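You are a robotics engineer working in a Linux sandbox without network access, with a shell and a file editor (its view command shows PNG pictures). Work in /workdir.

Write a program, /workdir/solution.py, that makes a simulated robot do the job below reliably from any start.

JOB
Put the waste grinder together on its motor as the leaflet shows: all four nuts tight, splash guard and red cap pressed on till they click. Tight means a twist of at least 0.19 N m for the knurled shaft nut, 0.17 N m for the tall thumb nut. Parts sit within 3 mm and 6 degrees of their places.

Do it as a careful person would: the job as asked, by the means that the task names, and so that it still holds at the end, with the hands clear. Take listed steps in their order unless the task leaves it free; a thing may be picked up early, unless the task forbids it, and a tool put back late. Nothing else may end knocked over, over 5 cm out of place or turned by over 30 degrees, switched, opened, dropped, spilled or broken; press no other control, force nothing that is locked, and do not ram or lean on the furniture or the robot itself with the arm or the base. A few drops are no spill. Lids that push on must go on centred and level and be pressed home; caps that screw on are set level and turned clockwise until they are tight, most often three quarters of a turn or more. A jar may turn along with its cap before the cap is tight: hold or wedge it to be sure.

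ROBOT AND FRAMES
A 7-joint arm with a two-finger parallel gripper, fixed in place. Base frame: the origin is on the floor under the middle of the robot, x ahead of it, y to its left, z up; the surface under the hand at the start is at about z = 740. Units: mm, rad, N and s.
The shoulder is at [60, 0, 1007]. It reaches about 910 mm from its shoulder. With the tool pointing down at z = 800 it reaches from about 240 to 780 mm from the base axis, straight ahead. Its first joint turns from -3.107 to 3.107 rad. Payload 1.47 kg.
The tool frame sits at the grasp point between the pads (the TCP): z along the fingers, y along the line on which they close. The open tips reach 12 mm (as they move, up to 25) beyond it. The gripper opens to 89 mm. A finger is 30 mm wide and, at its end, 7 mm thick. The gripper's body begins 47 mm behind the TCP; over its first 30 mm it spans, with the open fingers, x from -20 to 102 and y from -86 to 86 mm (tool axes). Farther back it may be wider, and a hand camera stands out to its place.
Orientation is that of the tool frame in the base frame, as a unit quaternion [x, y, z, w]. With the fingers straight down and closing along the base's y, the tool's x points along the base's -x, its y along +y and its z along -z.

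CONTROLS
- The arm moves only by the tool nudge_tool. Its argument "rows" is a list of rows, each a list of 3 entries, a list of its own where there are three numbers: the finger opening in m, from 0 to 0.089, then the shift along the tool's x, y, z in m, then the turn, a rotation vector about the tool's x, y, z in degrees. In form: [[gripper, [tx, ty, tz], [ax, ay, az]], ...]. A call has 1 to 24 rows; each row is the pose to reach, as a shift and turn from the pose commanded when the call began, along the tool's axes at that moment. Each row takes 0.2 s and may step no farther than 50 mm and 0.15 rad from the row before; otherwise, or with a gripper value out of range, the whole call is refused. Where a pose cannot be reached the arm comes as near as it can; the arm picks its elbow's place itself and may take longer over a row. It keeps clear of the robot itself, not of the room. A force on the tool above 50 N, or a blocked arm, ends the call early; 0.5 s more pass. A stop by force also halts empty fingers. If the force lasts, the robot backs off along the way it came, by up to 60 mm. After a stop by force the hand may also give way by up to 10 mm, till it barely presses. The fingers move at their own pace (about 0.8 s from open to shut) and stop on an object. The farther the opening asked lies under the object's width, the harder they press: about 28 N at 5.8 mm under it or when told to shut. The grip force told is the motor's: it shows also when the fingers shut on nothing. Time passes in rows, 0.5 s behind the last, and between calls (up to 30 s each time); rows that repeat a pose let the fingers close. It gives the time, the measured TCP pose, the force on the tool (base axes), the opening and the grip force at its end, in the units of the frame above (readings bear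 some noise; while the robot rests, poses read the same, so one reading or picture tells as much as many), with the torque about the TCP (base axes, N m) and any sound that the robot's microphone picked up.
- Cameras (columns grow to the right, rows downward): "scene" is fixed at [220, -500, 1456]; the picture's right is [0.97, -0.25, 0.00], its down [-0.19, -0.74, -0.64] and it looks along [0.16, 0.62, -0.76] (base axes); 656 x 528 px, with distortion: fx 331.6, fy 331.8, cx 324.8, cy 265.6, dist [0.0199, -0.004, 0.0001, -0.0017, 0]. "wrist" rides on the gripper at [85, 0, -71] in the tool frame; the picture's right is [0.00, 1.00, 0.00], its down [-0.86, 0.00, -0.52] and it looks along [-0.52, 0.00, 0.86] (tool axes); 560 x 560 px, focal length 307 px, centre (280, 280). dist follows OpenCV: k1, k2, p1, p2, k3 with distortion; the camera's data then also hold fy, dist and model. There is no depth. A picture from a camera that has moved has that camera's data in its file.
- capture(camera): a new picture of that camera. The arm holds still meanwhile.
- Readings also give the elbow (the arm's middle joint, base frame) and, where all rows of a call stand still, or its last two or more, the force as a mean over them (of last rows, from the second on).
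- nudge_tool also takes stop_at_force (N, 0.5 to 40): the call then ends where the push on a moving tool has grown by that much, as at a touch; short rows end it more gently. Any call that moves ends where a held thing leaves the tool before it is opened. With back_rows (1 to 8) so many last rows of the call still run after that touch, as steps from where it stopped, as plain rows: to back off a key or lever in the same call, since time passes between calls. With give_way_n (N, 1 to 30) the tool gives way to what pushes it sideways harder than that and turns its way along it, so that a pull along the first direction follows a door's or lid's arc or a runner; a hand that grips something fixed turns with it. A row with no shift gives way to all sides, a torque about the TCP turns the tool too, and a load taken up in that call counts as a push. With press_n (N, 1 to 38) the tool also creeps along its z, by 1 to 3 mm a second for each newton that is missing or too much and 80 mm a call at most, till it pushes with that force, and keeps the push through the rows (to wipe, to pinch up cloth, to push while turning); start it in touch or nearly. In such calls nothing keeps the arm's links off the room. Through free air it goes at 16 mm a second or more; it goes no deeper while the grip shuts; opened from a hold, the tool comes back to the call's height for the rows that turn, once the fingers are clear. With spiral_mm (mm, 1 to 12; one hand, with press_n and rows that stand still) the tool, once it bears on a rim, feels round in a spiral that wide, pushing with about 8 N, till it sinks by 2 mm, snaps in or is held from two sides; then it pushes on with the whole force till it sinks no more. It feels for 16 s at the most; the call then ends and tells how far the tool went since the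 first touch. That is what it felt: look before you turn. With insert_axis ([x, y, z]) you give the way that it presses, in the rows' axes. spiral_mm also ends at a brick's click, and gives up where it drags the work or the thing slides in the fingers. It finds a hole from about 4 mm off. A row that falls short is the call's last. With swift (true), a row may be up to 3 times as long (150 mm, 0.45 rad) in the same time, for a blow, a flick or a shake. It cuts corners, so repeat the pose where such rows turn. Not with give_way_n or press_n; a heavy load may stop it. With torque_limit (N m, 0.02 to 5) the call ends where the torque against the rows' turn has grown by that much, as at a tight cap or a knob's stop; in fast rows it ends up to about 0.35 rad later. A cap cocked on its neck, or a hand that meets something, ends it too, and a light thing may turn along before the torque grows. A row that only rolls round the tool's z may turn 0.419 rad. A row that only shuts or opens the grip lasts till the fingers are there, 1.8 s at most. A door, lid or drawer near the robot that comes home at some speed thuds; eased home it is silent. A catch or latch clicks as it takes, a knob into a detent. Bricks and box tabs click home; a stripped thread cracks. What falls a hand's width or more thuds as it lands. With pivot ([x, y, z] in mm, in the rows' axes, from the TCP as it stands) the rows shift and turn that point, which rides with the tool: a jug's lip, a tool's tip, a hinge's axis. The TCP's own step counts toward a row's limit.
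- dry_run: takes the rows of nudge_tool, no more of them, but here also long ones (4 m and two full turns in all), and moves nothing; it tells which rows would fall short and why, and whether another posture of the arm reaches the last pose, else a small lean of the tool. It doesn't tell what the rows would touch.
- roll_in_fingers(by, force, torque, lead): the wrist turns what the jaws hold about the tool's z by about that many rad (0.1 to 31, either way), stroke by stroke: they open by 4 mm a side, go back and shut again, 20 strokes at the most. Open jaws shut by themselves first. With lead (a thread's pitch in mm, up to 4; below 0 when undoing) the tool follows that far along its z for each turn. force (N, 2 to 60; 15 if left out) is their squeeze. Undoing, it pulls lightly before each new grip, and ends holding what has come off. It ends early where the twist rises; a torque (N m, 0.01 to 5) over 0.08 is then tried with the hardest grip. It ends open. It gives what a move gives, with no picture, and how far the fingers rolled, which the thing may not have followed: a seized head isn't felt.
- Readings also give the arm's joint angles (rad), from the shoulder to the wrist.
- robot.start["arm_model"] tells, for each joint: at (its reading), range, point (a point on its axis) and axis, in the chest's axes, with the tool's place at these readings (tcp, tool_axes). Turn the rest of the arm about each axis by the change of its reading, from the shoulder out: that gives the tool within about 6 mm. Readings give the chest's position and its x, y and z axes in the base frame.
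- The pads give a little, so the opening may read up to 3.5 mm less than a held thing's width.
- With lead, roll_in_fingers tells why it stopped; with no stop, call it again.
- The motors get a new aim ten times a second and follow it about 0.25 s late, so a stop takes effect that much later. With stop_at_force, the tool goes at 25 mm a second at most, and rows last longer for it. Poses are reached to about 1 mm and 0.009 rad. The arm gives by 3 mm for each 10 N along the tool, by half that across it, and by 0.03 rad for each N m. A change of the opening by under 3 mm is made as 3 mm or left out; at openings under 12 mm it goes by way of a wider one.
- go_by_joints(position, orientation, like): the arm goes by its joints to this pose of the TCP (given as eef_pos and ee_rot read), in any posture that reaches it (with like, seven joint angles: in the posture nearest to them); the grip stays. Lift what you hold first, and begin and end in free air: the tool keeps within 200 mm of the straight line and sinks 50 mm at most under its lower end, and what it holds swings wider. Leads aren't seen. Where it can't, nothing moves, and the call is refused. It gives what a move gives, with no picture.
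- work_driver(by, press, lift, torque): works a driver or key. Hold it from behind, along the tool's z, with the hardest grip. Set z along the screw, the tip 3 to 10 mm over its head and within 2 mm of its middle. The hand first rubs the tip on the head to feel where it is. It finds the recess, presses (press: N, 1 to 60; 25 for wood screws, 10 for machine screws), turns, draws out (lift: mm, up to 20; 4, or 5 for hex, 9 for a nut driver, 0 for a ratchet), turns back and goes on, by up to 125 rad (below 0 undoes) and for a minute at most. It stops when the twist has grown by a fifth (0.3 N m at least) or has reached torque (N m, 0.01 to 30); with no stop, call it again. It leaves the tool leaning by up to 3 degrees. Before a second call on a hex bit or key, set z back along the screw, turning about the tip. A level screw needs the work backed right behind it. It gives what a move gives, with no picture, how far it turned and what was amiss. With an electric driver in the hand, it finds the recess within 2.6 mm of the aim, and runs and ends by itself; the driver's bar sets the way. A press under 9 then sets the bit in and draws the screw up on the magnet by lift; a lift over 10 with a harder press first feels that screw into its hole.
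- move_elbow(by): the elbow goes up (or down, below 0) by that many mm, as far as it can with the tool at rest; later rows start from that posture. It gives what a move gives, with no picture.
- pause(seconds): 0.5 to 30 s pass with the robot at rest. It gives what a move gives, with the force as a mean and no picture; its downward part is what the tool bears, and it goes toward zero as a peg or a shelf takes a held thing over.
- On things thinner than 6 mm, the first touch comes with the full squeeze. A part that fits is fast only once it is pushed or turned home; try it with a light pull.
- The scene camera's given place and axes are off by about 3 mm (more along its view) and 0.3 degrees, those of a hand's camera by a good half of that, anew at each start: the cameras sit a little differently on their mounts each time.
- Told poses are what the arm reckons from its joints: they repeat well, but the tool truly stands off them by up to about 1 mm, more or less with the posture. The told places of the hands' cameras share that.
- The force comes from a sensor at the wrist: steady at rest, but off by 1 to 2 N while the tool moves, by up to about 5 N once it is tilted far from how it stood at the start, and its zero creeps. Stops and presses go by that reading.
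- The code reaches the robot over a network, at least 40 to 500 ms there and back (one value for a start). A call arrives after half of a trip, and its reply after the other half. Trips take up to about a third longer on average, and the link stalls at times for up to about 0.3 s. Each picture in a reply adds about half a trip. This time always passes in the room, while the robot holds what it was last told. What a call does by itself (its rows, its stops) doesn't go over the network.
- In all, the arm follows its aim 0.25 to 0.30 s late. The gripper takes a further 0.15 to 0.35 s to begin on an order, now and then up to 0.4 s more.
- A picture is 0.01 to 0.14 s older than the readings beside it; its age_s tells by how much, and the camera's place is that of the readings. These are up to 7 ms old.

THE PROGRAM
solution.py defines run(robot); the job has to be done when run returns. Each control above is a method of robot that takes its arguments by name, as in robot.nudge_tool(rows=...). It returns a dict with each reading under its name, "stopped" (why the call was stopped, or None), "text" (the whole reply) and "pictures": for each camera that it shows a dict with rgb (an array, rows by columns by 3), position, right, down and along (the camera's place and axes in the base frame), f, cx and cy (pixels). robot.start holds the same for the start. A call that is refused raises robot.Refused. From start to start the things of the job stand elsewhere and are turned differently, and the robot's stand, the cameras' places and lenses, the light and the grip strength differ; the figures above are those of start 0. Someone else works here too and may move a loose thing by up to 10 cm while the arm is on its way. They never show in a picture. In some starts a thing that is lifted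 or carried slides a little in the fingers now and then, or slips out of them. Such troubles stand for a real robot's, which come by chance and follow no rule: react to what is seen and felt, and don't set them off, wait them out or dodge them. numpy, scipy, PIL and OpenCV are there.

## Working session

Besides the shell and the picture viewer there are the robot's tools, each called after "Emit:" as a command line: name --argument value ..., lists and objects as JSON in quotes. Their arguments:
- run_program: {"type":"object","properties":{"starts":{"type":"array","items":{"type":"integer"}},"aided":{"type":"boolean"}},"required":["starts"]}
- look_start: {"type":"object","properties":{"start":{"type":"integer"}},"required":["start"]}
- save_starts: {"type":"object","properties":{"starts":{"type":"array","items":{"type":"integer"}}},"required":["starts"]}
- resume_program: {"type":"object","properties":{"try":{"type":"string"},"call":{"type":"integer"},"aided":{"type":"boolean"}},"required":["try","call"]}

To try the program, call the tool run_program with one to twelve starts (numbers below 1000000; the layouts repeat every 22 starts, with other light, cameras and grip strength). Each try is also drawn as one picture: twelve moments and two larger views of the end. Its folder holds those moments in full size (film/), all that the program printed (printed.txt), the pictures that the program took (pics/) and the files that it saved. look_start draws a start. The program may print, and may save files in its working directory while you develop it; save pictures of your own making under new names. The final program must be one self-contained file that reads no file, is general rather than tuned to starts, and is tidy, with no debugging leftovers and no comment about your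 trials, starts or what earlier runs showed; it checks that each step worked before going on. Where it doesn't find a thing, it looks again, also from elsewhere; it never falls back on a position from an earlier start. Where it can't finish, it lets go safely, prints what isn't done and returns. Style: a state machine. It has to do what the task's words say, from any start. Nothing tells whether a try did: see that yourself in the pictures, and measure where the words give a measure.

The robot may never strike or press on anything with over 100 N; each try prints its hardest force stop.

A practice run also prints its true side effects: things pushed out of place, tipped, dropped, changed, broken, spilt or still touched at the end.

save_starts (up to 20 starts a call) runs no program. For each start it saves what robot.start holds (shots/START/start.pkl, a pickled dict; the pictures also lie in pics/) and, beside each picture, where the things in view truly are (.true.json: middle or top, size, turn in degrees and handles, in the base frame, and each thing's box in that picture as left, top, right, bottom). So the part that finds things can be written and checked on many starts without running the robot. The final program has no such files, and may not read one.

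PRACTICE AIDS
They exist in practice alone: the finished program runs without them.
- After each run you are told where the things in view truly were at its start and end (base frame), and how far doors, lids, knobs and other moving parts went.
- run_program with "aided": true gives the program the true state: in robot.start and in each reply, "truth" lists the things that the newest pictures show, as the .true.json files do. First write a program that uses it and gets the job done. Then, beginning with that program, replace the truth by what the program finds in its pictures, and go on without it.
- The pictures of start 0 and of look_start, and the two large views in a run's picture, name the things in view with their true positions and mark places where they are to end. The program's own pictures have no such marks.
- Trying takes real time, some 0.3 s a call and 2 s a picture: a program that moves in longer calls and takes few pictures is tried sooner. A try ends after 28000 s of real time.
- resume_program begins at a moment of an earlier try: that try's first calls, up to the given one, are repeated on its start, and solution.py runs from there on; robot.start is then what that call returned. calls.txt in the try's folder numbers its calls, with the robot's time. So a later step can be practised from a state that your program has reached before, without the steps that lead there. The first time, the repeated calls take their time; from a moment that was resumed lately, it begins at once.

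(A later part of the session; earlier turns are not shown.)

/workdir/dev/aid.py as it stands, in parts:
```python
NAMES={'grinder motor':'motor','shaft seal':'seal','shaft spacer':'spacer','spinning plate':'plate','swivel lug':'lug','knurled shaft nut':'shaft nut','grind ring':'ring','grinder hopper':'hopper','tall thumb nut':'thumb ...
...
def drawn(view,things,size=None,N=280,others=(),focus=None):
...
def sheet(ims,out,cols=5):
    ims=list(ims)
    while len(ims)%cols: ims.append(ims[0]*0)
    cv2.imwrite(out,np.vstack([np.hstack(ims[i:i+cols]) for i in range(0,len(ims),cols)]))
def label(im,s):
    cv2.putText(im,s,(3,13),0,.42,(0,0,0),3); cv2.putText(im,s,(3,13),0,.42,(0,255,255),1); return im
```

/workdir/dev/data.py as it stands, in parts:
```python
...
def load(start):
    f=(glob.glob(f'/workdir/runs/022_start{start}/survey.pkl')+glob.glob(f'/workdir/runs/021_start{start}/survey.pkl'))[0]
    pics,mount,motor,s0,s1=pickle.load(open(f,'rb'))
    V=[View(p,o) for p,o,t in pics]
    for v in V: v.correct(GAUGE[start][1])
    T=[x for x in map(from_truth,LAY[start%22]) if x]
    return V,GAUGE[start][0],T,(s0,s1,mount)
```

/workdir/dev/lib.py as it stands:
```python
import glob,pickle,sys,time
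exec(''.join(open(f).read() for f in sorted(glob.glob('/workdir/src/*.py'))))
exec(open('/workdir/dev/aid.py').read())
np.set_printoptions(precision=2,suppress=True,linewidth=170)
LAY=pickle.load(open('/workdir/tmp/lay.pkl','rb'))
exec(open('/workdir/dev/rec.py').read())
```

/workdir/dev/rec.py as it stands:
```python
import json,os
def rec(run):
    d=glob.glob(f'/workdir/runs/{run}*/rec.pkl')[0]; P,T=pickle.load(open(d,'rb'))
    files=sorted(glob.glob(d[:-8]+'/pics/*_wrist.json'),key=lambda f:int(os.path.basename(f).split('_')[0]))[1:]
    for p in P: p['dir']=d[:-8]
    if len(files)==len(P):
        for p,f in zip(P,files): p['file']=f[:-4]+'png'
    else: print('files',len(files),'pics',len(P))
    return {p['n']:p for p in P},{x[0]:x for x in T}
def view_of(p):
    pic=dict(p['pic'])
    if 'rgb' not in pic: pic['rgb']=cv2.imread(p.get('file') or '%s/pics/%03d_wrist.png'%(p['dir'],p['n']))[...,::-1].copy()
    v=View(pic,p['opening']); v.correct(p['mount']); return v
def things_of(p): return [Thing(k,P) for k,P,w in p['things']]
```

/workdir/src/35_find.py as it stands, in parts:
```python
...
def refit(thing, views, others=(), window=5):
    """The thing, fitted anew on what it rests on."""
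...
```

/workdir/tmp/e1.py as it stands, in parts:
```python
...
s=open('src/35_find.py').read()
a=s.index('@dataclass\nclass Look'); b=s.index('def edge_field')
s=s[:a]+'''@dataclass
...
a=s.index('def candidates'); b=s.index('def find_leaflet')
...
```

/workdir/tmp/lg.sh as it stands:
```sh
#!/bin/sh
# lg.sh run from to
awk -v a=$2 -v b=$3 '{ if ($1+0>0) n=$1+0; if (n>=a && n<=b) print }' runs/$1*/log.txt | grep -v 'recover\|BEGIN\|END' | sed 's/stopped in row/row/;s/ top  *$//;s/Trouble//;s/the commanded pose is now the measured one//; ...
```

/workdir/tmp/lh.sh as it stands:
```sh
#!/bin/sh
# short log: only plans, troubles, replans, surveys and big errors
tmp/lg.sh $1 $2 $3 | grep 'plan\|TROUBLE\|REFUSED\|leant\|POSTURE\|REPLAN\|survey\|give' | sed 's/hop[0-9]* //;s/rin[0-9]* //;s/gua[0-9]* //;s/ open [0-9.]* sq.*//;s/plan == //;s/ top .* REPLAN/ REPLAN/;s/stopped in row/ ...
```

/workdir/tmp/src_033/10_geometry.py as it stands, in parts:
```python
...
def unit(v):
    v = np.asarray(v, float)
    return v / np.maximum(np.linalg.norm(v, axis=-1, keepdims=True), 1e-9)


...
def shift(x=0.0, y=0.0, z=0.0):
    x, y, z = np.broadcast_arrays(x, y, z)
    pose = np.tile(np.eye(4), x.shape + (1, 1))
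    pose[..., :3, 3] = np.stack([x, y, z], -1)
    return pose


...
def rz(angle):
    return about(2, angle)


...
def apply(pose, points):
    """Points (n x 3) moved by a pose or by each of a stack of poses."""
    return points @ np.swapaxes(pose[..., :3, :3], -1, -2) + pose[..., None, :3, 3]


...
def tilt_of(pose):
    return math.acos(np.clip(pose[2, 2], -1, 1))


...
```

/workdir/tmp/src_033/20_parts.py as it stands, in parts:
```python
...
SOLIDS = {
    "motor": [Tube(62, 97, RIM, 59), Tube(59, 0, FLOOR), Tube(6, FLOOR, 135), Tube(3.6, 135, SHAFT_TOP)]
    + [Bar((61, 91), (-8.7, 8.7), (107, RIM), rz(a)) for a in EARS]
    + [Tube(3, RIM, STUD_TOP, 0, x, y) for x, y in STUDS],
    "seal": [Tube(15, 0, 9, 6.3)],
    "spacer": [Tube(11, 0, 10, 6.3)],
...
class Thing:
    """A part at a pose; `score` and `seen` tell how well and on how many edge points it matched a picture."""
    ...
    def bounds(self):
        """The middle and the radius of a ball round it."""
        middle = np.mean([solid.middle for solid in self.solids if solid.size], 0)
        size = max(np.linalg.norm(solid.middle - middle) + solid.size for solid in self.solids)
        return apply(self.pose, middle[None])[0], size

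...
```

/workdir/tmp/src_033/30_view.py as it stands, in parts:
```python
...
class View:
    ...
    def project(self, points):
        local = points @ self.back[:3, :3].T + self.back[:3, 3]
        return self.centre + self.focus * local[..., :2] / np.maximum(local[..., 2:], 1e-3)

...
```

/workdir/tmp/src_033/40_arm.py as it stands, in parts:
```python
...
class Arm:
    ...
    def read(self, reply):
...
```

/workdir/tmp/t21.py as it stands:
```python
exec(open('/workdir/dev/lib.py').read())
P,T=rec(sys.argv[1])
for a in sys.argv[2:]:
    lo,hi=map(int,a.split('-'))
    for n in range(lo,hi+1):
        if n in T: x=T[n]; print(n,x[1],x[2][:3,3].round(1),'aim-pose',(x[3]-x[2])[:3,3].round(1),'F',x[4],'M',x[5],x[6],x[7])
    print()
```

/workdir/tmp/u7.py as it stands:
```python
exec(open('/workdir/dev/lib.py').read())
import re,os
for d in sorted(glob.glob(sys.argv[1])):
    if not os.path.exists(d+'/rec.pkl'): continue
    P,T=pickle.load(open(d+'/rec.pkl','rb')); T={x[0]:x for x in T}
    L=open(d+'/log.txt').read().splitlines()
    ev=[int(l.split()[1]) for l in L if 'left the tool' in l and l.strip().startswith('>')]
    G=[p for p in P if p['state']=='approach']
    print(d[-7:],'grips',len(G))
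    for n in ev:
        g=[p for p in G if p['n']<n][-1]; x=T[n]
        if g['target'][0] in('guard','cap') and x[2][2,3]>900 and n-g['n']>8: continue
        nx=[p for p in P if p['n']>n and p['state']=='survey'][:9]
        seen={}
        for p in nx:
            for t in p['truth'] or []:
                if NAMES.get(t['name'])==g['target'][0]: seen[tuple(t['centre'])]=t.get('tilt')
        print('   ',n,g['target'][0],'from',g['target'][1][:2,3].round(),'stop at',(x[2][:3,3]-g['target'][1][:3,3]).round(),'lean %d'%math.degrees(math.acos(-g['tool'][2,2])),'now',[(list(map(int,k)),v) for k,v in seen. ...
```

```bash
cd /workdir; tmp/lg.sh 033_start88 0 470 | grep -v "elbow\|out of reach\|grip \|lug\|plate" | cut -c1-150 | head -70; python3 tmp/t21.py 033_start67 264-268; python3 tmp/t21.py 033_start99 538-549;  python3 tmp/t21.py 033_start99 575-580
```

```text
 1 find_motor 0.61 [494.3 50.1 740. 0 0 0.2] [2.3 -1.1 1.2 -0.5 0.2 0.1] ERR[2.1 0.1 0.0] yaw0.2 (6s)
MESS seal 90 cost 0.8 tilt 84
 34 approach 0.77/81 off 1.3 ERR[0.6 1.0 0.5]
 > POSTURE 50 [-0.67 0.01 0 2.2 0.79 1.05 1.19] [-0.22 0.01 -0.45 2.2 0.8 1.05 1.19]
 52 align 
 53 seat n1 over -1.5 dxy [-1.5 0.2] F [-0.4 0.4 -0.1] 
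MESS shaft nut 90 cost 2.0 tilt 78
 56 approach 0.82/62 off 1.1 ERR[1.3 0.3 -0.0]
 72 align 
 73 seat n1 over -1.4 dxy [0.5 1.3] F [-0.6 0.6 1.4] 
MESS shaft nut 180 cost 0.8 tilt 165
 95 approach 0.75/100 off 0.0 ERR[2.1 -1.3 -0.3] tilt90 top sha35 sha39 sha29 sha38 
 112 align 
 113 seat n1 over 1.1 dxy [-0.6 0.1] F [0.6 -0.1 -0.3] 
MESS cap 90 cost 1.1 tilt 75
 116 approach 0.49/57 off 0.0 ERR[1.1 -0.1 0.3] top thu37 
 134 align 
 135 seat n1 over -0.8 dxy [0.2 0.8] F [-0.2 0.4 1. ] 
 158 plan == seal -> table cost 0.3 lean -44 j7 -0.6 (4s)
 158 approach 0.55/112 off 0.2 ERR[1.4 -0.5 0.9] tilt90 top sea20 sea33 sea32 sea28 sea28 sea24 
 172 align 
 173 seat n1 over -3.2 dxy [1.4 0.1] F [-0.2 0.5 0.7] 
 195 plan == seal -> motor cost 5.3 lean 0 j7 -0.1 
 195 approach 0.69/97 off 0.2 ERR[2.0 -0.2 0.5] tilt180 top sea32 sea28 sea29 sea31 sea33 sea31 sea27 sea32 
 209 align ERR[2.5 0.4 -0.6] tilt179 | base 0.59/586 [0 0.1 0 ] ERR[2.1 0.2 -0.0] yaw0.2 
 211 seat n1 over -0.4 dxy [0.2 -0.4] F [-0.1 0.5 1.3] 
 214 check 0.68/75 [-0.1 -0.2 0 ] ERR[1.3 0.2 0.5] tilt180 
 215 plan == spacer -> motor cost 5.9 lean -8 j7 -0.6 
 215 approach 0.58/79 off 1.9 ERR[1.9 -0.8 0.0] top thu39 
 > POSTURE 230 [0.11 0.03 0 2.04 0.02 1.21 0.1 ] [-0.27 0.03 0.38 2.04 0 1.21 0.1 ]
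 232 align ERR[2.4 -0.0 -0.2] | base 0.58/644 [0.2 -0.1 0 ] ERR[2.3 0.0 -0.0] yaw0.2 
 234 seat n1 over 0.3 dxy [0.3 0.1] F [-0.5 0.2 0.8] 
 237 check 0.77/60 [0.2 -0.1 0 ] ERR[1.3 0.1 0.0] 
 238 approach 0.68/307 off 0.0 ERR[1.5 -0.8 0.3] yaw0.1 top thu27 
 254 align ERR[1.8 -0.5 -0.2] yaw-0.0 | base 0.58/382 [0.1 -0.3 -0.1] ERR[1.2 -0.2 -0.0] yaw0.2 
 256 seat n2 over 0.0 dxy [-0.4 -0.6] F [-0.1 0.1 -2. ] 
 260 check 0.69/298 [-0.5 -1. -0.1] ERR[1.3 0.3 0.3] yaw0.1 
 261 approach 0.70/86 off 1.5 ERR[1.8 -0.8 -0.5] yaw-0.9 top thu31 
 275 align ERR[1.1 0.8 0.4] yaw-1.0 | base 0.64/180 [1.1 -0.6 -0.1] ERR[1.8 1.4 0.2] yaw-0.1 
 277 seat n1 over -0.9 dxy [-0.3 -1.3] F [-0.5 0.1 1.6] 
 280 check 0.71/72 [-0.4 -0.7 1.1] ERR[0.9 1.4 0.5] yaw-1.1 
 281 approach 0.66/86 off 1.7 ERR[1.8 0.7 -0.5] yaw0.5
 295 align ERR[0.7 -0.3 -0.2] yaw-0.1 | base 0.63/170 [-2.1 0.6 -2.5] ERR[1.4 -0.7 0.2] yaw0.4 
 297 seat n1 over -0.5 dxy [0 1.1] F [-0.3 0 1.9] 
 300 check 0.70/72 [-0.1 0.3 0.8] ERR[0.6 -0.3 0.5] yaw0.4 
 301 plan == shaft nut -> motor cost 4.4 lean 0 j7 0.0 
 301 approach 0.79/79 off 0.2 ERR[1.7 -0.6 -0.0] top sha33 sha26 sha25 sha27 sha26 sha29 sha28 sha37 
 316 align ERR[0.3 1.4 0.3] | base 0.67/436 [0.1 0.2 -0.1] ERR[1.1 0.3 -0.0] yaw0.1 
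 318 seat n1 over -0.2 dxy [0.6 0.6] F [-0.7 1.2 -3.8] 
 > 376 row 7: the torque grew by the amount asked; 
 tighten 0.30 turns 6.23 range -1.4 1.4 Mz [0 0.03 0.22 0.3 ] F [1.3 0.3 0.4] maxF 7
 384 plan == ring -> motor cost 5.7 lean 0 j7 -0.0 
 384 approach 0.56/275 off 0.7 ERR[1.5 -0.5 -0.0]
 400 align ERR[0.8 0.3 0.9] tilt1 | base 0.67/381 [0.1 0.2 -0.1] ERR[1.2 0.3 0.0] yaw0.1 
 402 seat n1 over -0.1 dxy [0.1 -0.5] F [-0.5 -0.1 -1.2] 
 405 check 0.72/211 [0.2 -0.9 0 ] ERR[0.3 0.3 0.0] 
 406 plan == hopper -> motor cost 2.3 lean 0 j7 0.2 
 406 approach 0.70/845 off 0.1 ERR[1.0 0.7 -0.3] yaw0.4
 420 align ERR[0.7 0.2 -1.0] yaw0.4 | base 0.72/142 [-0.2 0 0 ] ERR[0.9 0.1 0.0] yaw0.2 
 422 seat n1 over -0.0 dxy [0.5 0 ] F [-0.9 -0.1 1.5] 
 425 check 0.70/818 [0.6 -0.2 0.2] ERR[0.7 0.3 -0.2] yaw0.2 
 426 plan == thumb nut -> holder cost 7.6 lean 23 j7 1.9 (7s)
 426 size_up 0.71/222 [0 0. 0] ERR[1.4 -1.0 -0.0] yaw0.2 
 430 approach 0.67/198 off 12.0 ERR[1.1 -1.0 -1.2] tilt82
 446 align ERR[0.0 -0.0 0.0] tilt1 | base 0.45/171 [0.4 -2.6 1. ] ERR[4.0 -0.6 -0.0] yaw1.2 
 448 seat n1 over -0.2 dxy [0 -0.2] F [0.1 0.1 -0.4] 
 451 check 0.51/88 [-2. 0.2 0 ] ERR[0.3 0.2 0.3] 
 452 plan == thumb nut -> motor cost 2.4 lean 0 j7 0.1 
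 452 approach 0.54/92 off 0.5 ERR[1.6 -0.7 0.3]
 467 align ERR[1.6 0.7 0.2] | base 0.67/270 [0.3 -0.3 -0.1] ERR[1.4 -0.1 0.0] yaw0.1 
264 555.6 [453.9 525.6 929.1] aim-pose [ 0.4 -0.1 18.2] F [-0.1  0.5  0.2] M [-0.05 -0.02  0.01] 25.9 27.9
266 557.8 [453.9 525.7 929.5] aim-pose [ 0.4 -0.2 -0.2] F [0.  0.7 0.5] M [-0.08  0.    0.01] 25.9 27.9
267 559.5 [454.  525.7 909.6] aim-pose [ 0.3 -0.2 19.7] F [-0.1  0.3  0.7] M [-0.03 -0.01  0.  ] 25.9 27.8
268 560.8 [454.  525.9 946.5] aim-pose [  0.3  -0.4 -37. ] F [-0.1  0.5 -0.2] M [-0.05 -0.02 -0.01] 25.9 28.1

538 1203.6 [ 345.7  594.6 1034.8] aim-pose [-0.4 -0.3  0.3] F [-0.1  1.3  0.1] M [-0.2   0.    0.02] 24.0 27.7
539 1207.7 [345.9 596.  955.4] aim-pose [-0.6 -1.7 79.7] F [ 0.4  1.5 -0.2] M [-0.23  0.06  0.03] 24.0 27.7
541 1209.7 [350.  598.4 955.6] aim-pose [-3.8 -2.3  0. ] F [ 0.2  1.2 -0.1] M [-0.17  0.03  0.02] 24.0 28.1
542 1211.5 [348.9 598.2 942.9] aim-pose [ 0.8 -0.  12.7] F [-0.4  1.8  0.4] M [-0.24  0.    0.03] 24.0 28.2
543 1212.8 [348.9 598.2 942.9] aim-pose [0. 0. 0.] F [-0.3  1.9  1.1] M [-0.24  0.03  0.03] 24.0 27.8
544 1220.5 [347.4 597.9 943.2] aim-pose [ 1.5  0.3 -0.3] F [-1.   0.3  1.4] M [-0.12 -0.04  0.01] 23.2 28.4
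545 1221.6 [347.3 597.9 943.2] aim-pose [0.1 0.  0. ] F [-0.8  0.6 -1.3] M [-0.09 -0.07  0.  ] 23.2 28.1
546 1222.9 [347.3 597.8 943.3] aim-pose [0.1 0.1 0.9] F [-1.3 -1.  -0.2] M [-0.08 -0.09  0.02] 23.2 28.1
547 1228.3 [346.5 600.2 945.8] aim-pose [ 0.8 -2.4 -2.5] F [0.  1.7 0.5] M [-0.25  0.01  0.02] 0.0 18.0
548 1229.4 [346.  600.1 946.5] aim-pose [ 0.5  0.1 -0.7] F [-0.4  1.5  0.2] M [-0.22 -0.05  0.02] 0.0 17.2
549 1230.7 [346.4 600.3 945.4] aim-pose [ 0.1 -0.1  1.4] F [-0.3  0.9  1.3] M [-0.18 -0.03  0.02] 0.0 17.7

575 1271.3 [346.9 600.  951.1] aim-pose [-0.  -0.1 19.6] F [-0.2  1.4  0.3] M [-0.22 -0.02  0.03] 40.8 0.0
576 1273.0 [347.  600.1 936.2] aim-pose [ 0.6  0.3 14.5] F [-0.2  1.2  0.3] M [-0.18 -0.03  0.03] 40.8 0.0
577 1274.7 [347.1 600.3 936. ] aim-pose [ 0.5  0.1 -0.3] F [0.4 2.5 0.3] M [-0.18 -0.04  0.04] 24.8 28.1
578 1276.9 [346.2 596.8 940.1] aim-pose [ 1.4  3.6 -4.4] F [ -0.2   1.9 -16.2] M [-0.06 -0.15  0.06] 24.8 27.7
579 1278.9 [ 330.3  559.  1072. ] aim-pose [  15.9   37.8 -131.9] F [ 0.   0.9 -0.1] M [-0.1  -0.04  0.09] 0.0 17.8
580 1280.3 [ 330.4  559.3 1064.4] aim-pose [-0.1 -0.3  7.6] F [-0.2  1.3  0.5] M [-0.2  -0.03  0.03] 10.0 0.1
```

```bash
cd /workdir; cat > tmp/x6.py <<'EOF'
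exec(open('/workdir/dev/lib.py').read())
got={}
for r in sorted(glob.glob('runs/033_*'))+sorted(glob.glob('runs/032_*'))+sorted(glob.glob('runs/031_*')):
    P,_=rec(r[5:])
    for n,p in P.items():
        if p['state']!='approach' or not p['truth']: continue
        kind,pose=p['target'][:2]
        T=[t for t in p['truth'] if NAMES.get(t['name'])==kind and np.hypot(*(np.array(t['centre'][:2])-Thing(kind,pose).bounds[0][:2]))<12]
        if T and p['tool'][2,3]<800 and kind in('seal','spacer','shaft nut','lug','ring','plate','guard'): got.setdefault((kind,round((T[0].get('tilt') or 0)/90)*90),[]).append((r,n,p))
print({k:len(v) for k,v in got.items()})
ims=[]
for (kind,tilt),L in sorted(got.items()):
    if tilt==0: continue
    for r,n,p in L[:2]+[x for x in got[kind,0] if x[0]==L[0][0]][:1]*(tilt==180):
        v=view_of(p); t=Thing(kind,p['target'][1]); c=v.project(t.bounds[0]); h=48
        A=np.array([[250/2/h,0,125-c[0]*125/h],[0,125/h,125-c[1]*125/h]]); im=cv2.warpAffine(v.rgb[...,::-1].copy(),A,(250,250),flags=cv2.INTER_CUBIC)
        ims.append(label((255*(im/255.)**.6).astype(np.uint8),'%s %s %d'%(kind,[k[1] for k,M in got.items() if any(x[2] is p for x in M)],n)))
sheet(ims,'tmp/a.png',6)
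EOF
python3 tmp/x6.py
```

```text
{}Traceback (most recent call last):
  File "/workdir/tmp/x6.py", line 18, in <module>
    sheet(ims,'tmp/a.png',6)
    ~~~~~^^^^^^^^^^^^^^^^^^^
  File "<string>", line 26, in sheet
    return _nx.concatenate(arrs, 0, dtype=dtype, casting=casting)
           ~~~~~~~~~~~~~~~^^^^^^^^^^^^^^^^^^^^^^^^^^^^^^^^^^^^^^^
ValueError: need at least one array to concatenate
```

View /workdir/tmp/a.png

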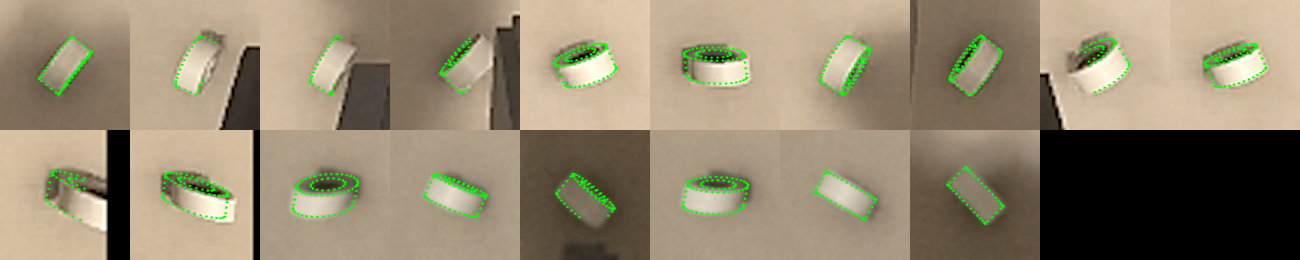

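```bash
cd /workdir; sed -i "s/p\['tool'\]\[2,3\]<800/p['tool'][2,3]<840/" tmp/x6.py; python3 tmp/x6.py
```

```text
{('seal', 0): 26, ('spacer', 0): 31, ('plate', 0): 26, ('lug', 0): 56, ('shaft nut', 0): 30, ('ring', 0): 25, ('guard', 0): 19, ('shaft nut', 180): 8, ('shaft nut', 90): 3, ('seal', 90): 2, ('seal', 180): 1, ('lug', 180): 1}
```

View /workdir/tmp/a.png

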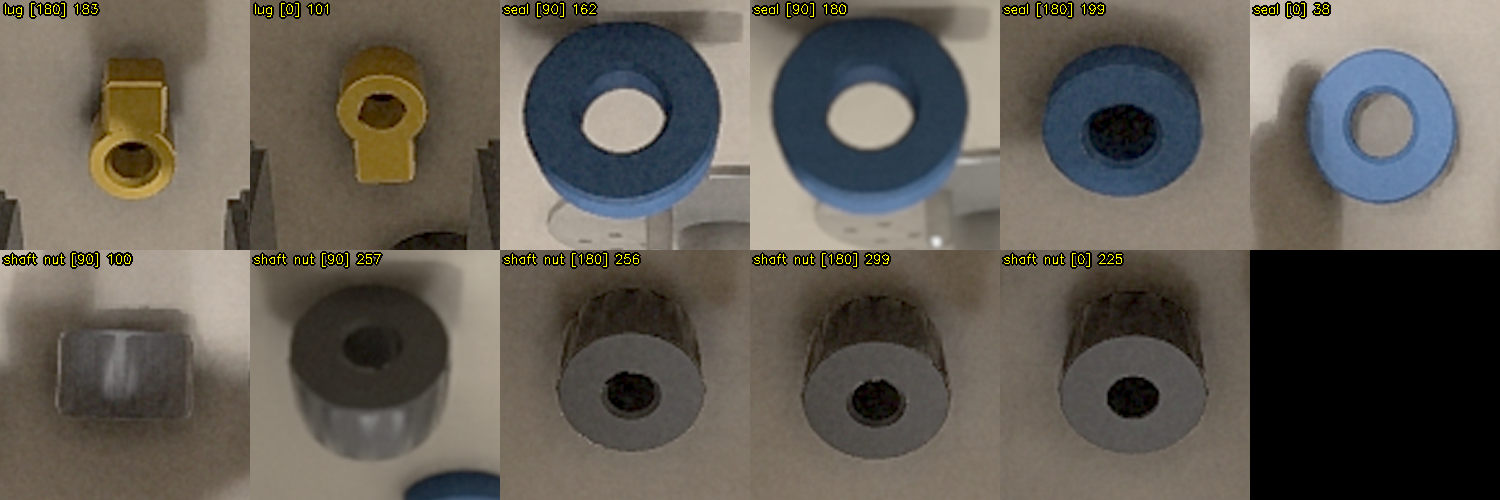

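```bash
cd /workdir; tmp/lh.sh 033_start100 0 1200 | grep -v POSTURE | tail -42; tmp/lg.sh 033_start101 0 80 | grep -v "elbow\|out of reach" | head -24; python3 tmp/u7.py 'runs/033_*' 2>&1 | cut -c1-170 | head -30
```

```text
 186 shaft nut -> motor cost 4.7 lean 0 j7 0.5 
 278 ring -> motor cost 5.7 lean 0 j7 0.0 
 299 hopper -> motor cost 2.3 lean 0 j7 0.2 
 320 thumb nut -> holder cost 7.8 lean 37 j7 -2.5 (5s)
 346 thumb nut -> motor cost 2.4 lean 0 j7 -0.1 
 451 thumb nut -> holder cost 11.2 lean 0 j7 0.6 
 476 thumb nut -> motor cost 3.1 lean 0 j7 -0.1 
 485 carry TROUBLE ('stopped on the way: row 6: slip ')
 489 survey hol75 thu73 cap77 thu70 lack [] (7s)
 508 thumb nut -> motor cost 3.1 lean 0 j7 -0.1 
 637 thumb nut -> holder cost 16.1 lean 0 j7 1.0 
 663 thumb nut -> motor cost 3.1 lean 0 j7 -0.1 
 754 guard -> hopper cost 3.2 lean 0 j7 0.1 
 788 cap -> hopper cost 3.1 lean 0 j7 -0.4 
 797 carry TROUBLE ('stopped while lifting: row 8: slip ')
 801 survey hol75 cap71 lack [] (4s)
 819 cap -> table cost -0.3 lean 44 j7 2.5 (4s)
 827 carry TROUBLE ('stopped on the way: row 7: slip ')
 830 survey hol75 cap65 lack [] (4s)
 849 cap -> table cost -0.4 lean 43 j7 2.6 (4s)
 869 survey hol75 cap58 lack [] 
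 888 cap -> hopper cost 3.1 lean 0 j7 -0.1 
 904 seat TROUBLE ('the cap does not go onto its seat')
 919 survey hol75 cap58 lack [] 
 938 cap -> hopper cost 11.3 lean 8 j7 -0.1 
 938 approach 0.66/92 off 0.1 ERR[-1.3 -1.5 -0.0] tilt90 top REPLAN 
 943 cap -> table cost 0.3 lean 28 j7 2.2 
 943 approach 0.83/94 off 0.0 ERR[-0.8 0.2 -0.0] tilt90 REPLAN 
 949 cap -> table cost 0.4 lean -28 j7 -0.0 
 949 approach 0.69/126 off 0.3 ERR[-0.1 0.5 -0.1] tilt90 REPLAN 
 955 cap -> table cost 4.0 lean 0 j7 -0.1 
 955 approach 0.52/87 off 0.1 ERR[-0.5 -0.6 -1.7] tilt90 REPLAN 
 961 cap -> hopper cost 11.3 lean 8 j7 -0.1 
 961 approach 0.74/126 off 0.2 ERR[-0.1 0.3 -0.0] tilt90 top REPLAN 
 967 cap -> table cost 4.0 lean 0 j7 -0.1 
 986 survey hol75 cap80 lack [] (4s)
1005 cap -> table cost 0.3 lean -36 j7 0.0 (4s)
1023 survey hol75 cap68 lack [] (4s)
1042 cap -> table cost 0.3 lean 28 j7 2.3 (4s)
1050 carry TROUBLE ('stopped on the way: row 5: slip ')
1053 survey hol75 cap81 lack [] (4s)
1072 cap -> hopper cost 11.4 lean 8 j7 0.3 
 1 find_motor 0.59 [383.4 383.7 740. 0 0 45.1] [0.8 -2.2 -0.2 -0.7 0.2 0.1] ERR[-0.2 0.1 -0.0] yaw0.1 (6s)
 16 survey hop65 pla71 rin58 gua70 hol62 thu67L thu65 thu65 sea77 cap55 sha70 spa74 lug59 lug58 lack [] (33s)
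 34 plan == thumb nut -> table cost 0.3 lean -4 j7 -0.8 (11s)
 34 approach 0.74/243 off 2.6 ERR[-1.7 -0.7 -0.7] tilt71
 40 grip TROUBLE ('the fingers met something by the thumb nut') open 40.7 sq 0.0 F [-0.4 0 1.1]
 42 survey hop65 pla71 rin58 gua70 hol62 thu67L thu65 thu65 sea77 cap55 sha70 spa74 lug59 lug58 lack [] (6s)
 61 plan == thumb nut -> table cost 3.1 lean -10 j7 -0.9 (9s)
 61 approach 0.69/221 off 2.7 ERR[-1.0 -0.9 -0.8] tilt71 top thu39 thu33 
 67 grip open 24.4 sq 28.2 
 > POSTURE 75 [1.35 0.02 0 2.12 0.2 0.8 0.84] [1.01 0.03 0.33 2.12 0.19 0.8 0.84]
 77 align 
 78 seat n1 over -1.0 dxy [0.9 -0.5] F [0 -0.2 0.3] 
tart100 grips 62
    487 thumb nut from [382. 150.] stop at [ -7. 134.  99.] lean 0 now [([381, 257, 767], 0), ([141, 436, 750], 82), ([371, 513, 888], 0)]
    799 cap from [148. 535.] stop at [ 19.  -9. 264.] lean 0 now [([168, 472, 749], 180)]
    828 cap from [166. 471.] stop at [ 2.  2. 45.] lean 44 now [([137, 411, 749], 180)]
    1051 cap from [468. 250.] stop at [ 9. -1. 44.] lean 27 now [([447, 199, 749], 0)]
tart101 grips 38
tart102 grips 36
tart103 grips 40
tart104 grips 32
tart108 grips 34
start67 grips 36
    138 plate from [568. 371.] stop at [ -9.  23. 197.] lean 0 now [([556, 397, 748], 0)]
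    231 shaft nut from [398. 396.] stop at [ 12.  21. 100.] lean 0 now [([361, 400, 748], 180)]
    485 shaft nut from [362. 400.] stop at [ 0. -1. 73.] lean 16 now [([351, 399, 748], 180)]
start88 grips 44
start94 grips 34
    282 thumb nut from [442. 144.] stop at [ 33.  33. 161.] lean 0 now [([495, 32, 750], 82), ([492, 207, 750], 82), ([382, -181, 750], 82)]
start96 grips 34
start97 grips 32
start99 grips 43
    309 thumb nut from [242. 548.] stop at [  4. -51.  58.] lean 23 now [([233, 522, 750], 82), ([586, 248, 750], 82), ([362, 337, 751], 82)]
    547 thumb nut from [463. 286.] stop at [-117.  314.  197.] lean 0 now [([233, 522, 750], 82), ([347, 600, 894], 0), ([480, 615, 888], 0)]
    579 thumb nut from [347. 600.] stop at [-17. -41. 205.] lean 0 now [([233, 522, 750], 82), ([329, 562, 894], 0), ([451, 619, 888], 0)]
```

```bash
cd /workdir; cat > tmp/x7.py <<'EOF'
exec(open('/workdir/dev/lib.py').read())
P,_=rec('033_start100'); ims=[]
for n,p in P.items():
    if n>815 and p['state']=='approach':
        t=Thing('cap',p['target'][1]); v=view_of(p); T=[x for x in p['truth'] if 'cap' in x['name']]
        ims.append(label(drawn(v,[t],N=200),'%d t%d h%d/ %s %s'%(n,math.degrees(tilt_of(t.pose)),math.degrees(t.heading),T and T[0].get('tilt'),T and T[0]['yaw'])))
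sheet(ims,'tmp/a.png',8)
EOF
python3 tmp/x7.py; tmp/lg.sh 033_start100 819 1100 | grep approach
```

```text
 819 approach 0.92/33 off 0.2 ERR[-1.3 -0.3 0.3] tilt180
 849 approach 0.95/33 off 0.9 ERR[-0.8 0.3 0.3] tilt180 top cap39 cap36 cap37 cap36 cap37 cap38 cap38 
 > 861 out of reach, approached as far as the arm can: row 1
 888 approach 0.50/86 off 0.3 ERR[-0.4 -0.2 -1.7] tilt90 top cap37 cap38 cap39 cap37 cap38 
 938 approach 0.66/92 off 0.1 ERR[-1.3 -1.5 -0.0] tilt90 top REPLAN 
 943 approach 0.83/94 off 0.0 ERR[-0.8 0.2 -0.0] tilt90 top cap35 cap38 cap36 cap36 cap36 cap38 REPLAN 
 949 approach 0.69/126 off 0.3 ERR[-0.1 0.5 -0.1] tilt90 top cap35 cap35 cap35 cap36 cap36 cap37 REPLAN 
 955 approach 0.52/87 off 0.1 ERR[-0.5 -0.6 -1.7] tilt90 top cap39 cap38 cap36 cap39 REPLAN 
 961 approach 0.74/126 off 0.2 ERR[-0.1 0.3 -0.0] tilt90 top REPLAN 
 967 approach 0.67/126 off 0.4 ERR[-0.1 0.3 -0.1] tilt90 top cap37 cap35 cap39 cap39 cap39 
1005 approach 0.79/78 off 0.0 ERR[-0.7 -0.1 -0.1] tilt90 top cap36 cap33 cap33 cap33 cap33 cap33 cap35 cap33 cap33 cap34 
1042 approach 0.90/61 off 0.1 ERR[-1.2 0.7 0.3] tilt180 top cap36 cap38 cap39 cap39 cap34 cap37 cap36 
1072 approach 0.54/86 off 0.1 ERR[0.1 0.4 0.3] top cap37 cap37 cap39 cap39 cap37 
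```

View /workdir/tmp/a.png

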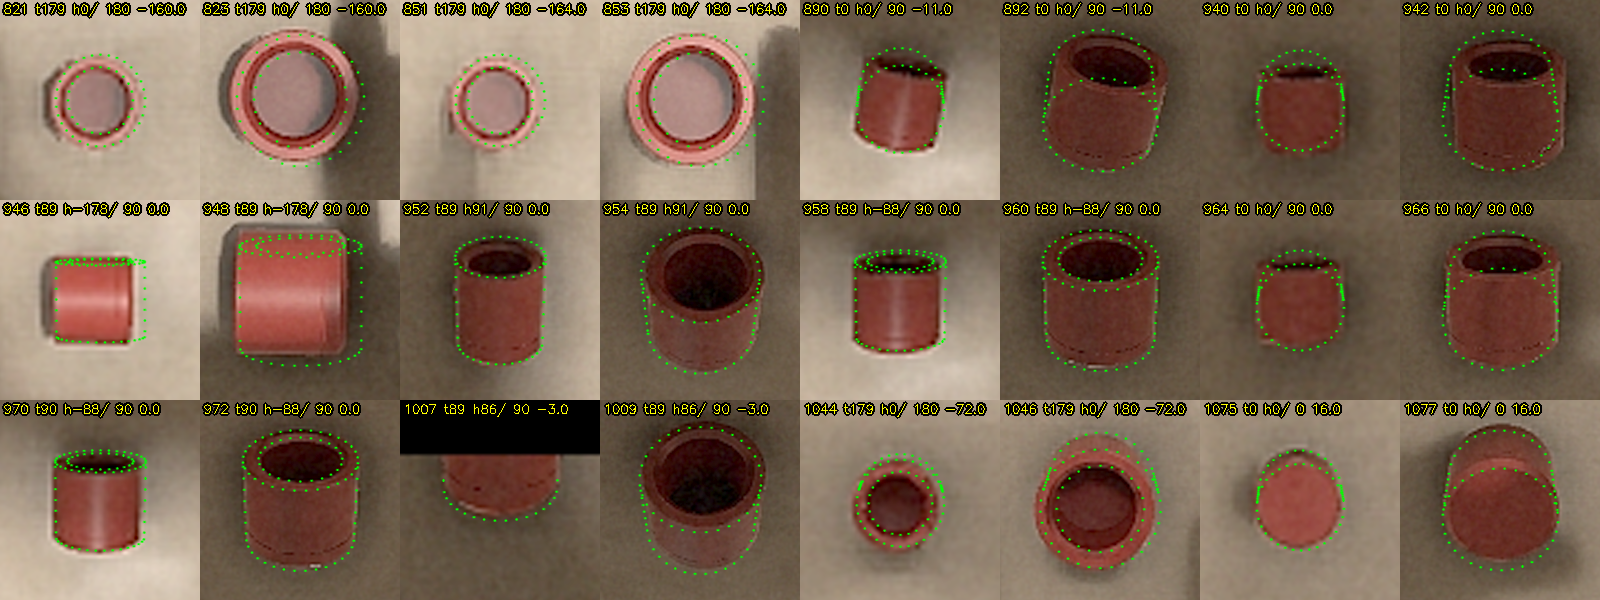

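```bash
cd /workdir; cat > tmp/x8.py <<'EOF'
exec(open('/workdir/dev/lib.py').read())
import pickle
D=[]
for r in sorted(glob.glob('runs/033_*'))+sorted(glob.glob('runs/032_*'))+sorted(glob.glob('runs/031_*'))+sorted(glob.glob('runs/029_*')):
    if not glob.glob(r+'/rec.pkl'): continue
    P,_=rec(r[5:])
    for n,p in P.items():
        if p['state']!='approach' or not p['truth']: continue
        kind,pose=p['target'][:2]
        T=[t for t in p['truth'] if NAMES.get(t['name'])==kind and np.hypot(*(np.array(t['centre'][:2])-Thing(kind,pose).bounds[0][:2]))<12]
        if T and p['tool'][2,3]<840 and kind in('seal','spacer','shaft nut','lug') and (T[0].get('tilt') or 0) in (0,180) and tilt_of(pose)<.1:
            v=view_of(p); t=refit(Thing(kind,pose),[v],[],8); D.append((r[5:],n,kind,T[0].get('tilt') or 0,t.pose,p))
pickle.dump(D,open('tmp/tops.pkl','wb')); print(len(D))
EOF
python3 tmp/x8.py; cat > tmp/x9.py <<'EOF'
exec(open('/workdir/dev/lib.py').read())
D=pickle.load(open('tmp/tops.pkl','rb')); ims=[]
for kind in ('seal','spacer','shaft nut','lug'):
    L=[d for d in D if d[2]==kind]; inv_=[d for d in L if d[3]]; L=inv_[:3]+[d for d in L if not d[3]][::3][:10-len(inv_[:3])]
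    for r,n,k,tilt,pose,p in L:
        v=view_of(p); tube=SOLIDS[k][0]; s=np.linspace(-1,1,150)*(tube.bore+3.5); c=(pose@shift(z=tube.high))[:3,3]; a=math.atan2(*(v.eye-c)[1::-1])
        G=np.stack(np.broadcast_arrays(s[:,None],s[None],0),-1).reshape(-1,3); px=v.project(apply(shift(*c)@rz(a),G)).reshape(150,150,2)
        im=cv2.remap(v.rgb[...,::-1].copy(),px[...,0].astype('f4'),px[...,1].astype('f4'),cv2.INTER_CUBIC).astype(float); im=(255*np.clip(im/np.percentile(im,99),0,1)**.7).astype(np.uint8)
        ims.append(label(im,'%s %d a%d'%(r[9:],tilt,math.degrees(math.acos(unit(v.eye-c)[2])))))
    while len(ims)%10: ims.append(ims[0]*0)
sheet(ims,'tmp/a.png',10)
EOF
python3 tmp/x9.py
```

```text
224
```

View /workdir/tmp/a.png

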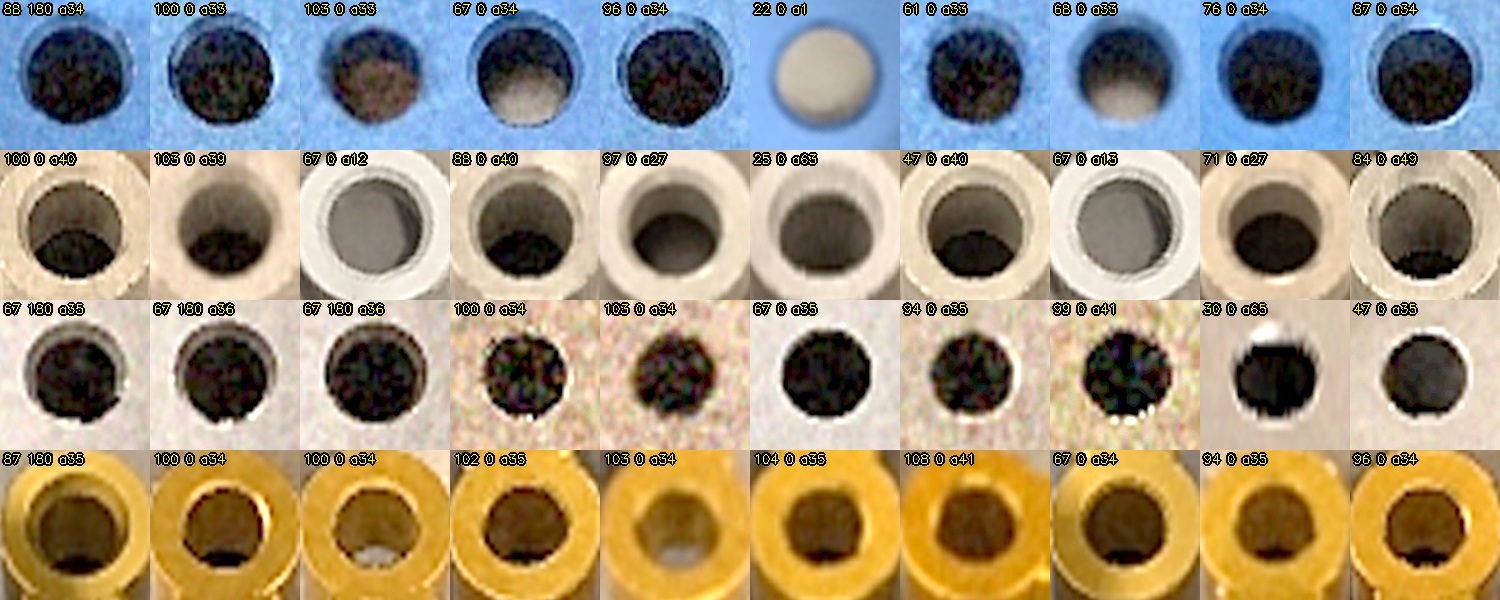

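```bash
cd /workdir; cat tmp/u7.py | head -30; for r in 027 029 031 033; do python3 tmp/u7.py "runs/${r}_*" 2>&1 | grep -v "thumb" | grep from | cut -c1-150; done
```

```text
exec(open('/workdir/dev/lib.py').read())
import re,os
for d in sorted(glob.glob(sys.argv[1])):
    if not os.path.exists(d+'/rec.pkl'): continue
    P,T=pickle.load(open(d+'/rec.pkl','rb')); T={x[0]:x for x in T}
    L=open(d+'/log.txt').read().splitlines()
    ev=[int(l.split()[1]) for l in L if 'left the tool' in l and l.strip().startswith('>')]
    G=[p for p in P if p['state']=='approach']
    print(d[-7:],'grips',len(G))
    for n in ev:
        g=[p for p in G if p['n']<n][-1]; x=T[n]
        if g['target'][0] in('guard','cap') and x[2][2,3]>900 and n-g['n']>8: continue
        nx=[p for p in P if p['n']>n and p['state']=='survey'][:9]
        seen={}
        for p in nx:
            for t in p['truth'] or []:
                if NAMES.get(t['name'])==g['target'][0]: seen[tuple(t['centre'])]=t.get('tilt')
        print('   ',n,g['target'][0],'from',g['target'][1][:2,3].round(),'stop at',(x[2][:3,3]-g['target'][1][:3,3]).round(),'lean %d'%math.degrees(math.acos(-g['tool'][2,2])),'now',[(list(map(int,k)),v) for k,v in seen.items()])
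    247 hopper from [282. 580.] stop at [  0.   1. 244.] lean 0 now [([308, 624, 781], 0)]
    638 cap from [526. 114.] stop at [  0.   0. 195.] lean 0 now [([747, 108, 749], 0)]
    176 lug from [ 339. -337.] stop at [-20. -37. 210.] lean 6 now [([303, -386, 746], 0), ([322, -367, 746], 0)]
    209 lug from [ 326. -363.] stop at [ -2.  -1. 156.] lean 29 now [([303, -386, 746], 0), ([356, -395, 746], 0)]
    336 shaft nut from [ 237. -475.] stop at [ -0.  -0. 208.] lean 0 now [([262, -476, 748], 0)]
    384 shaft nut from [ 236. -476.] stop at [  0.  -1. 162.] lean 0 now [([237, -477, 748], 0)]
    137 lug from [169. 439.] stop at [  0.   0. 205.] lean 0 now [([394, 445, 870], 0), ([130, 474, 745], 180)]
    187 lug from [127. 477.] stop at [  1.   0. 164.] lean 0 now [([394, 445, 870], 0), ([-705, -284, 5], 180)]
    145 lug from [436. 112.] stop at [ -2.   4. 166.] lean 4 now [([545, 187, 870], 0), ([429, 160, 746], 0)]
    85 plate from [444. -55.] stop at [ 1. -1. 62.] lean 0 now [([445, -58, 748], 0)]
    257 lug from [365. 198.] stop at [ 123. -216.  211.] lean 4 now [([494, 187, 870], 0), ([499, -61, 746], 0)]
    288 lug from [503. -58.] stop at [ 12.  77. 164.] lean 15 now [([494, 187, 870], 0), ([531, -26, 746], 0)]
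    292 ring from [ 708. -228.] stop at [-20. 125. 122.] lean 0 now [([713, -171, 760], 0)]
    325 ring from [ 712. -171.] stop at [-171.  235.  234.] lean 0 now [([572, 335, 797], 90)]
    44 seal from [320. 436.] stop at [ 16.  24. 200.] lean 0 now [([338, 458, 744], 0)]
    345 hopper from [317. 775.] stop at [ 43. -42. 230.] lean 37 now [([379, 702, 781], 0)]
    132 plate from [500. 202.] stop at [ 2.  1. 62.] lean 0 now [([501, 204, 748], 0)]
    328 hopper from [ 617. -327.] stop at [  1.   0. 115.] lean 0 now [([626, -334, 781], 0)]
    329 hopper from [ 617. -327.] stop at [  1.   0. 120.] lean 0 now [([626, -334, 781], 0)]
    878 cap from [523. -82.] stop at [ -13. -146.  154.] lean 22 now [([518, -194, 749], 0)]
    105 lug from [296. 393.] stop at [14. 13. 97.] lean 0 now [([312, 419, 746], 0), ([317, 514, 746], 0)]
    292 ring from [694. 353.] stop at [-145.   62.  122.] lean 0 now [([610, 414, 760], 0)]
    187 shaft nut from [621.  34.] stop at [ 1. -2. 99.] lean 0 now [([616, 28, 748], 0)]
    169 lug from [479. 431.] stop at [ 0.  1. 80.] lean 0 now [([427, 480, 870], 0), ([687, 279, 746], 0)]
    102 plate from [672. 314.] stop at [ 2.  1. 62.] lean 0 now [([675, 315, 748], 0)]
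    129 lug from [436. 111.] stop at [ -2.   4. 104.] lean 3 now [([542, 187, 870], 0), ([436, 112, 746], 0)]
    159 lug from [435. 108.] stop at [ 60. -85. 212.] lean 8 now [([542, 187, 870], 0), ([520, -3, 745], 180)]
    799 cap from [148. 535.] stop at [ 19.  -9. 264.] lean 0 now [([168, 472, 749], 180)]
    828 cap from [166. 471.] stop at [ 2.  2. 45.] lean 44 now [([137, 411, 749], 180)]
    1051 cap from [468. 250.] stop at [ 9. -1. 44.] lean 27 now [([447, 199, 749], 0)]
    138 plate from [568. 371.] stop at [ -9.  23. 197.] lean 0 now [([556, 397, 748], 0)]
    231 shaft nut from [398. 396.] stop at [ 12.  21. 100.] lean 0 now [([361, 400, 748], 180)]
    485 shaft nut from [362. 400.] stop at [ 0. -1. 73.] lean 16 now [([351, 399, 748], 180)]
```

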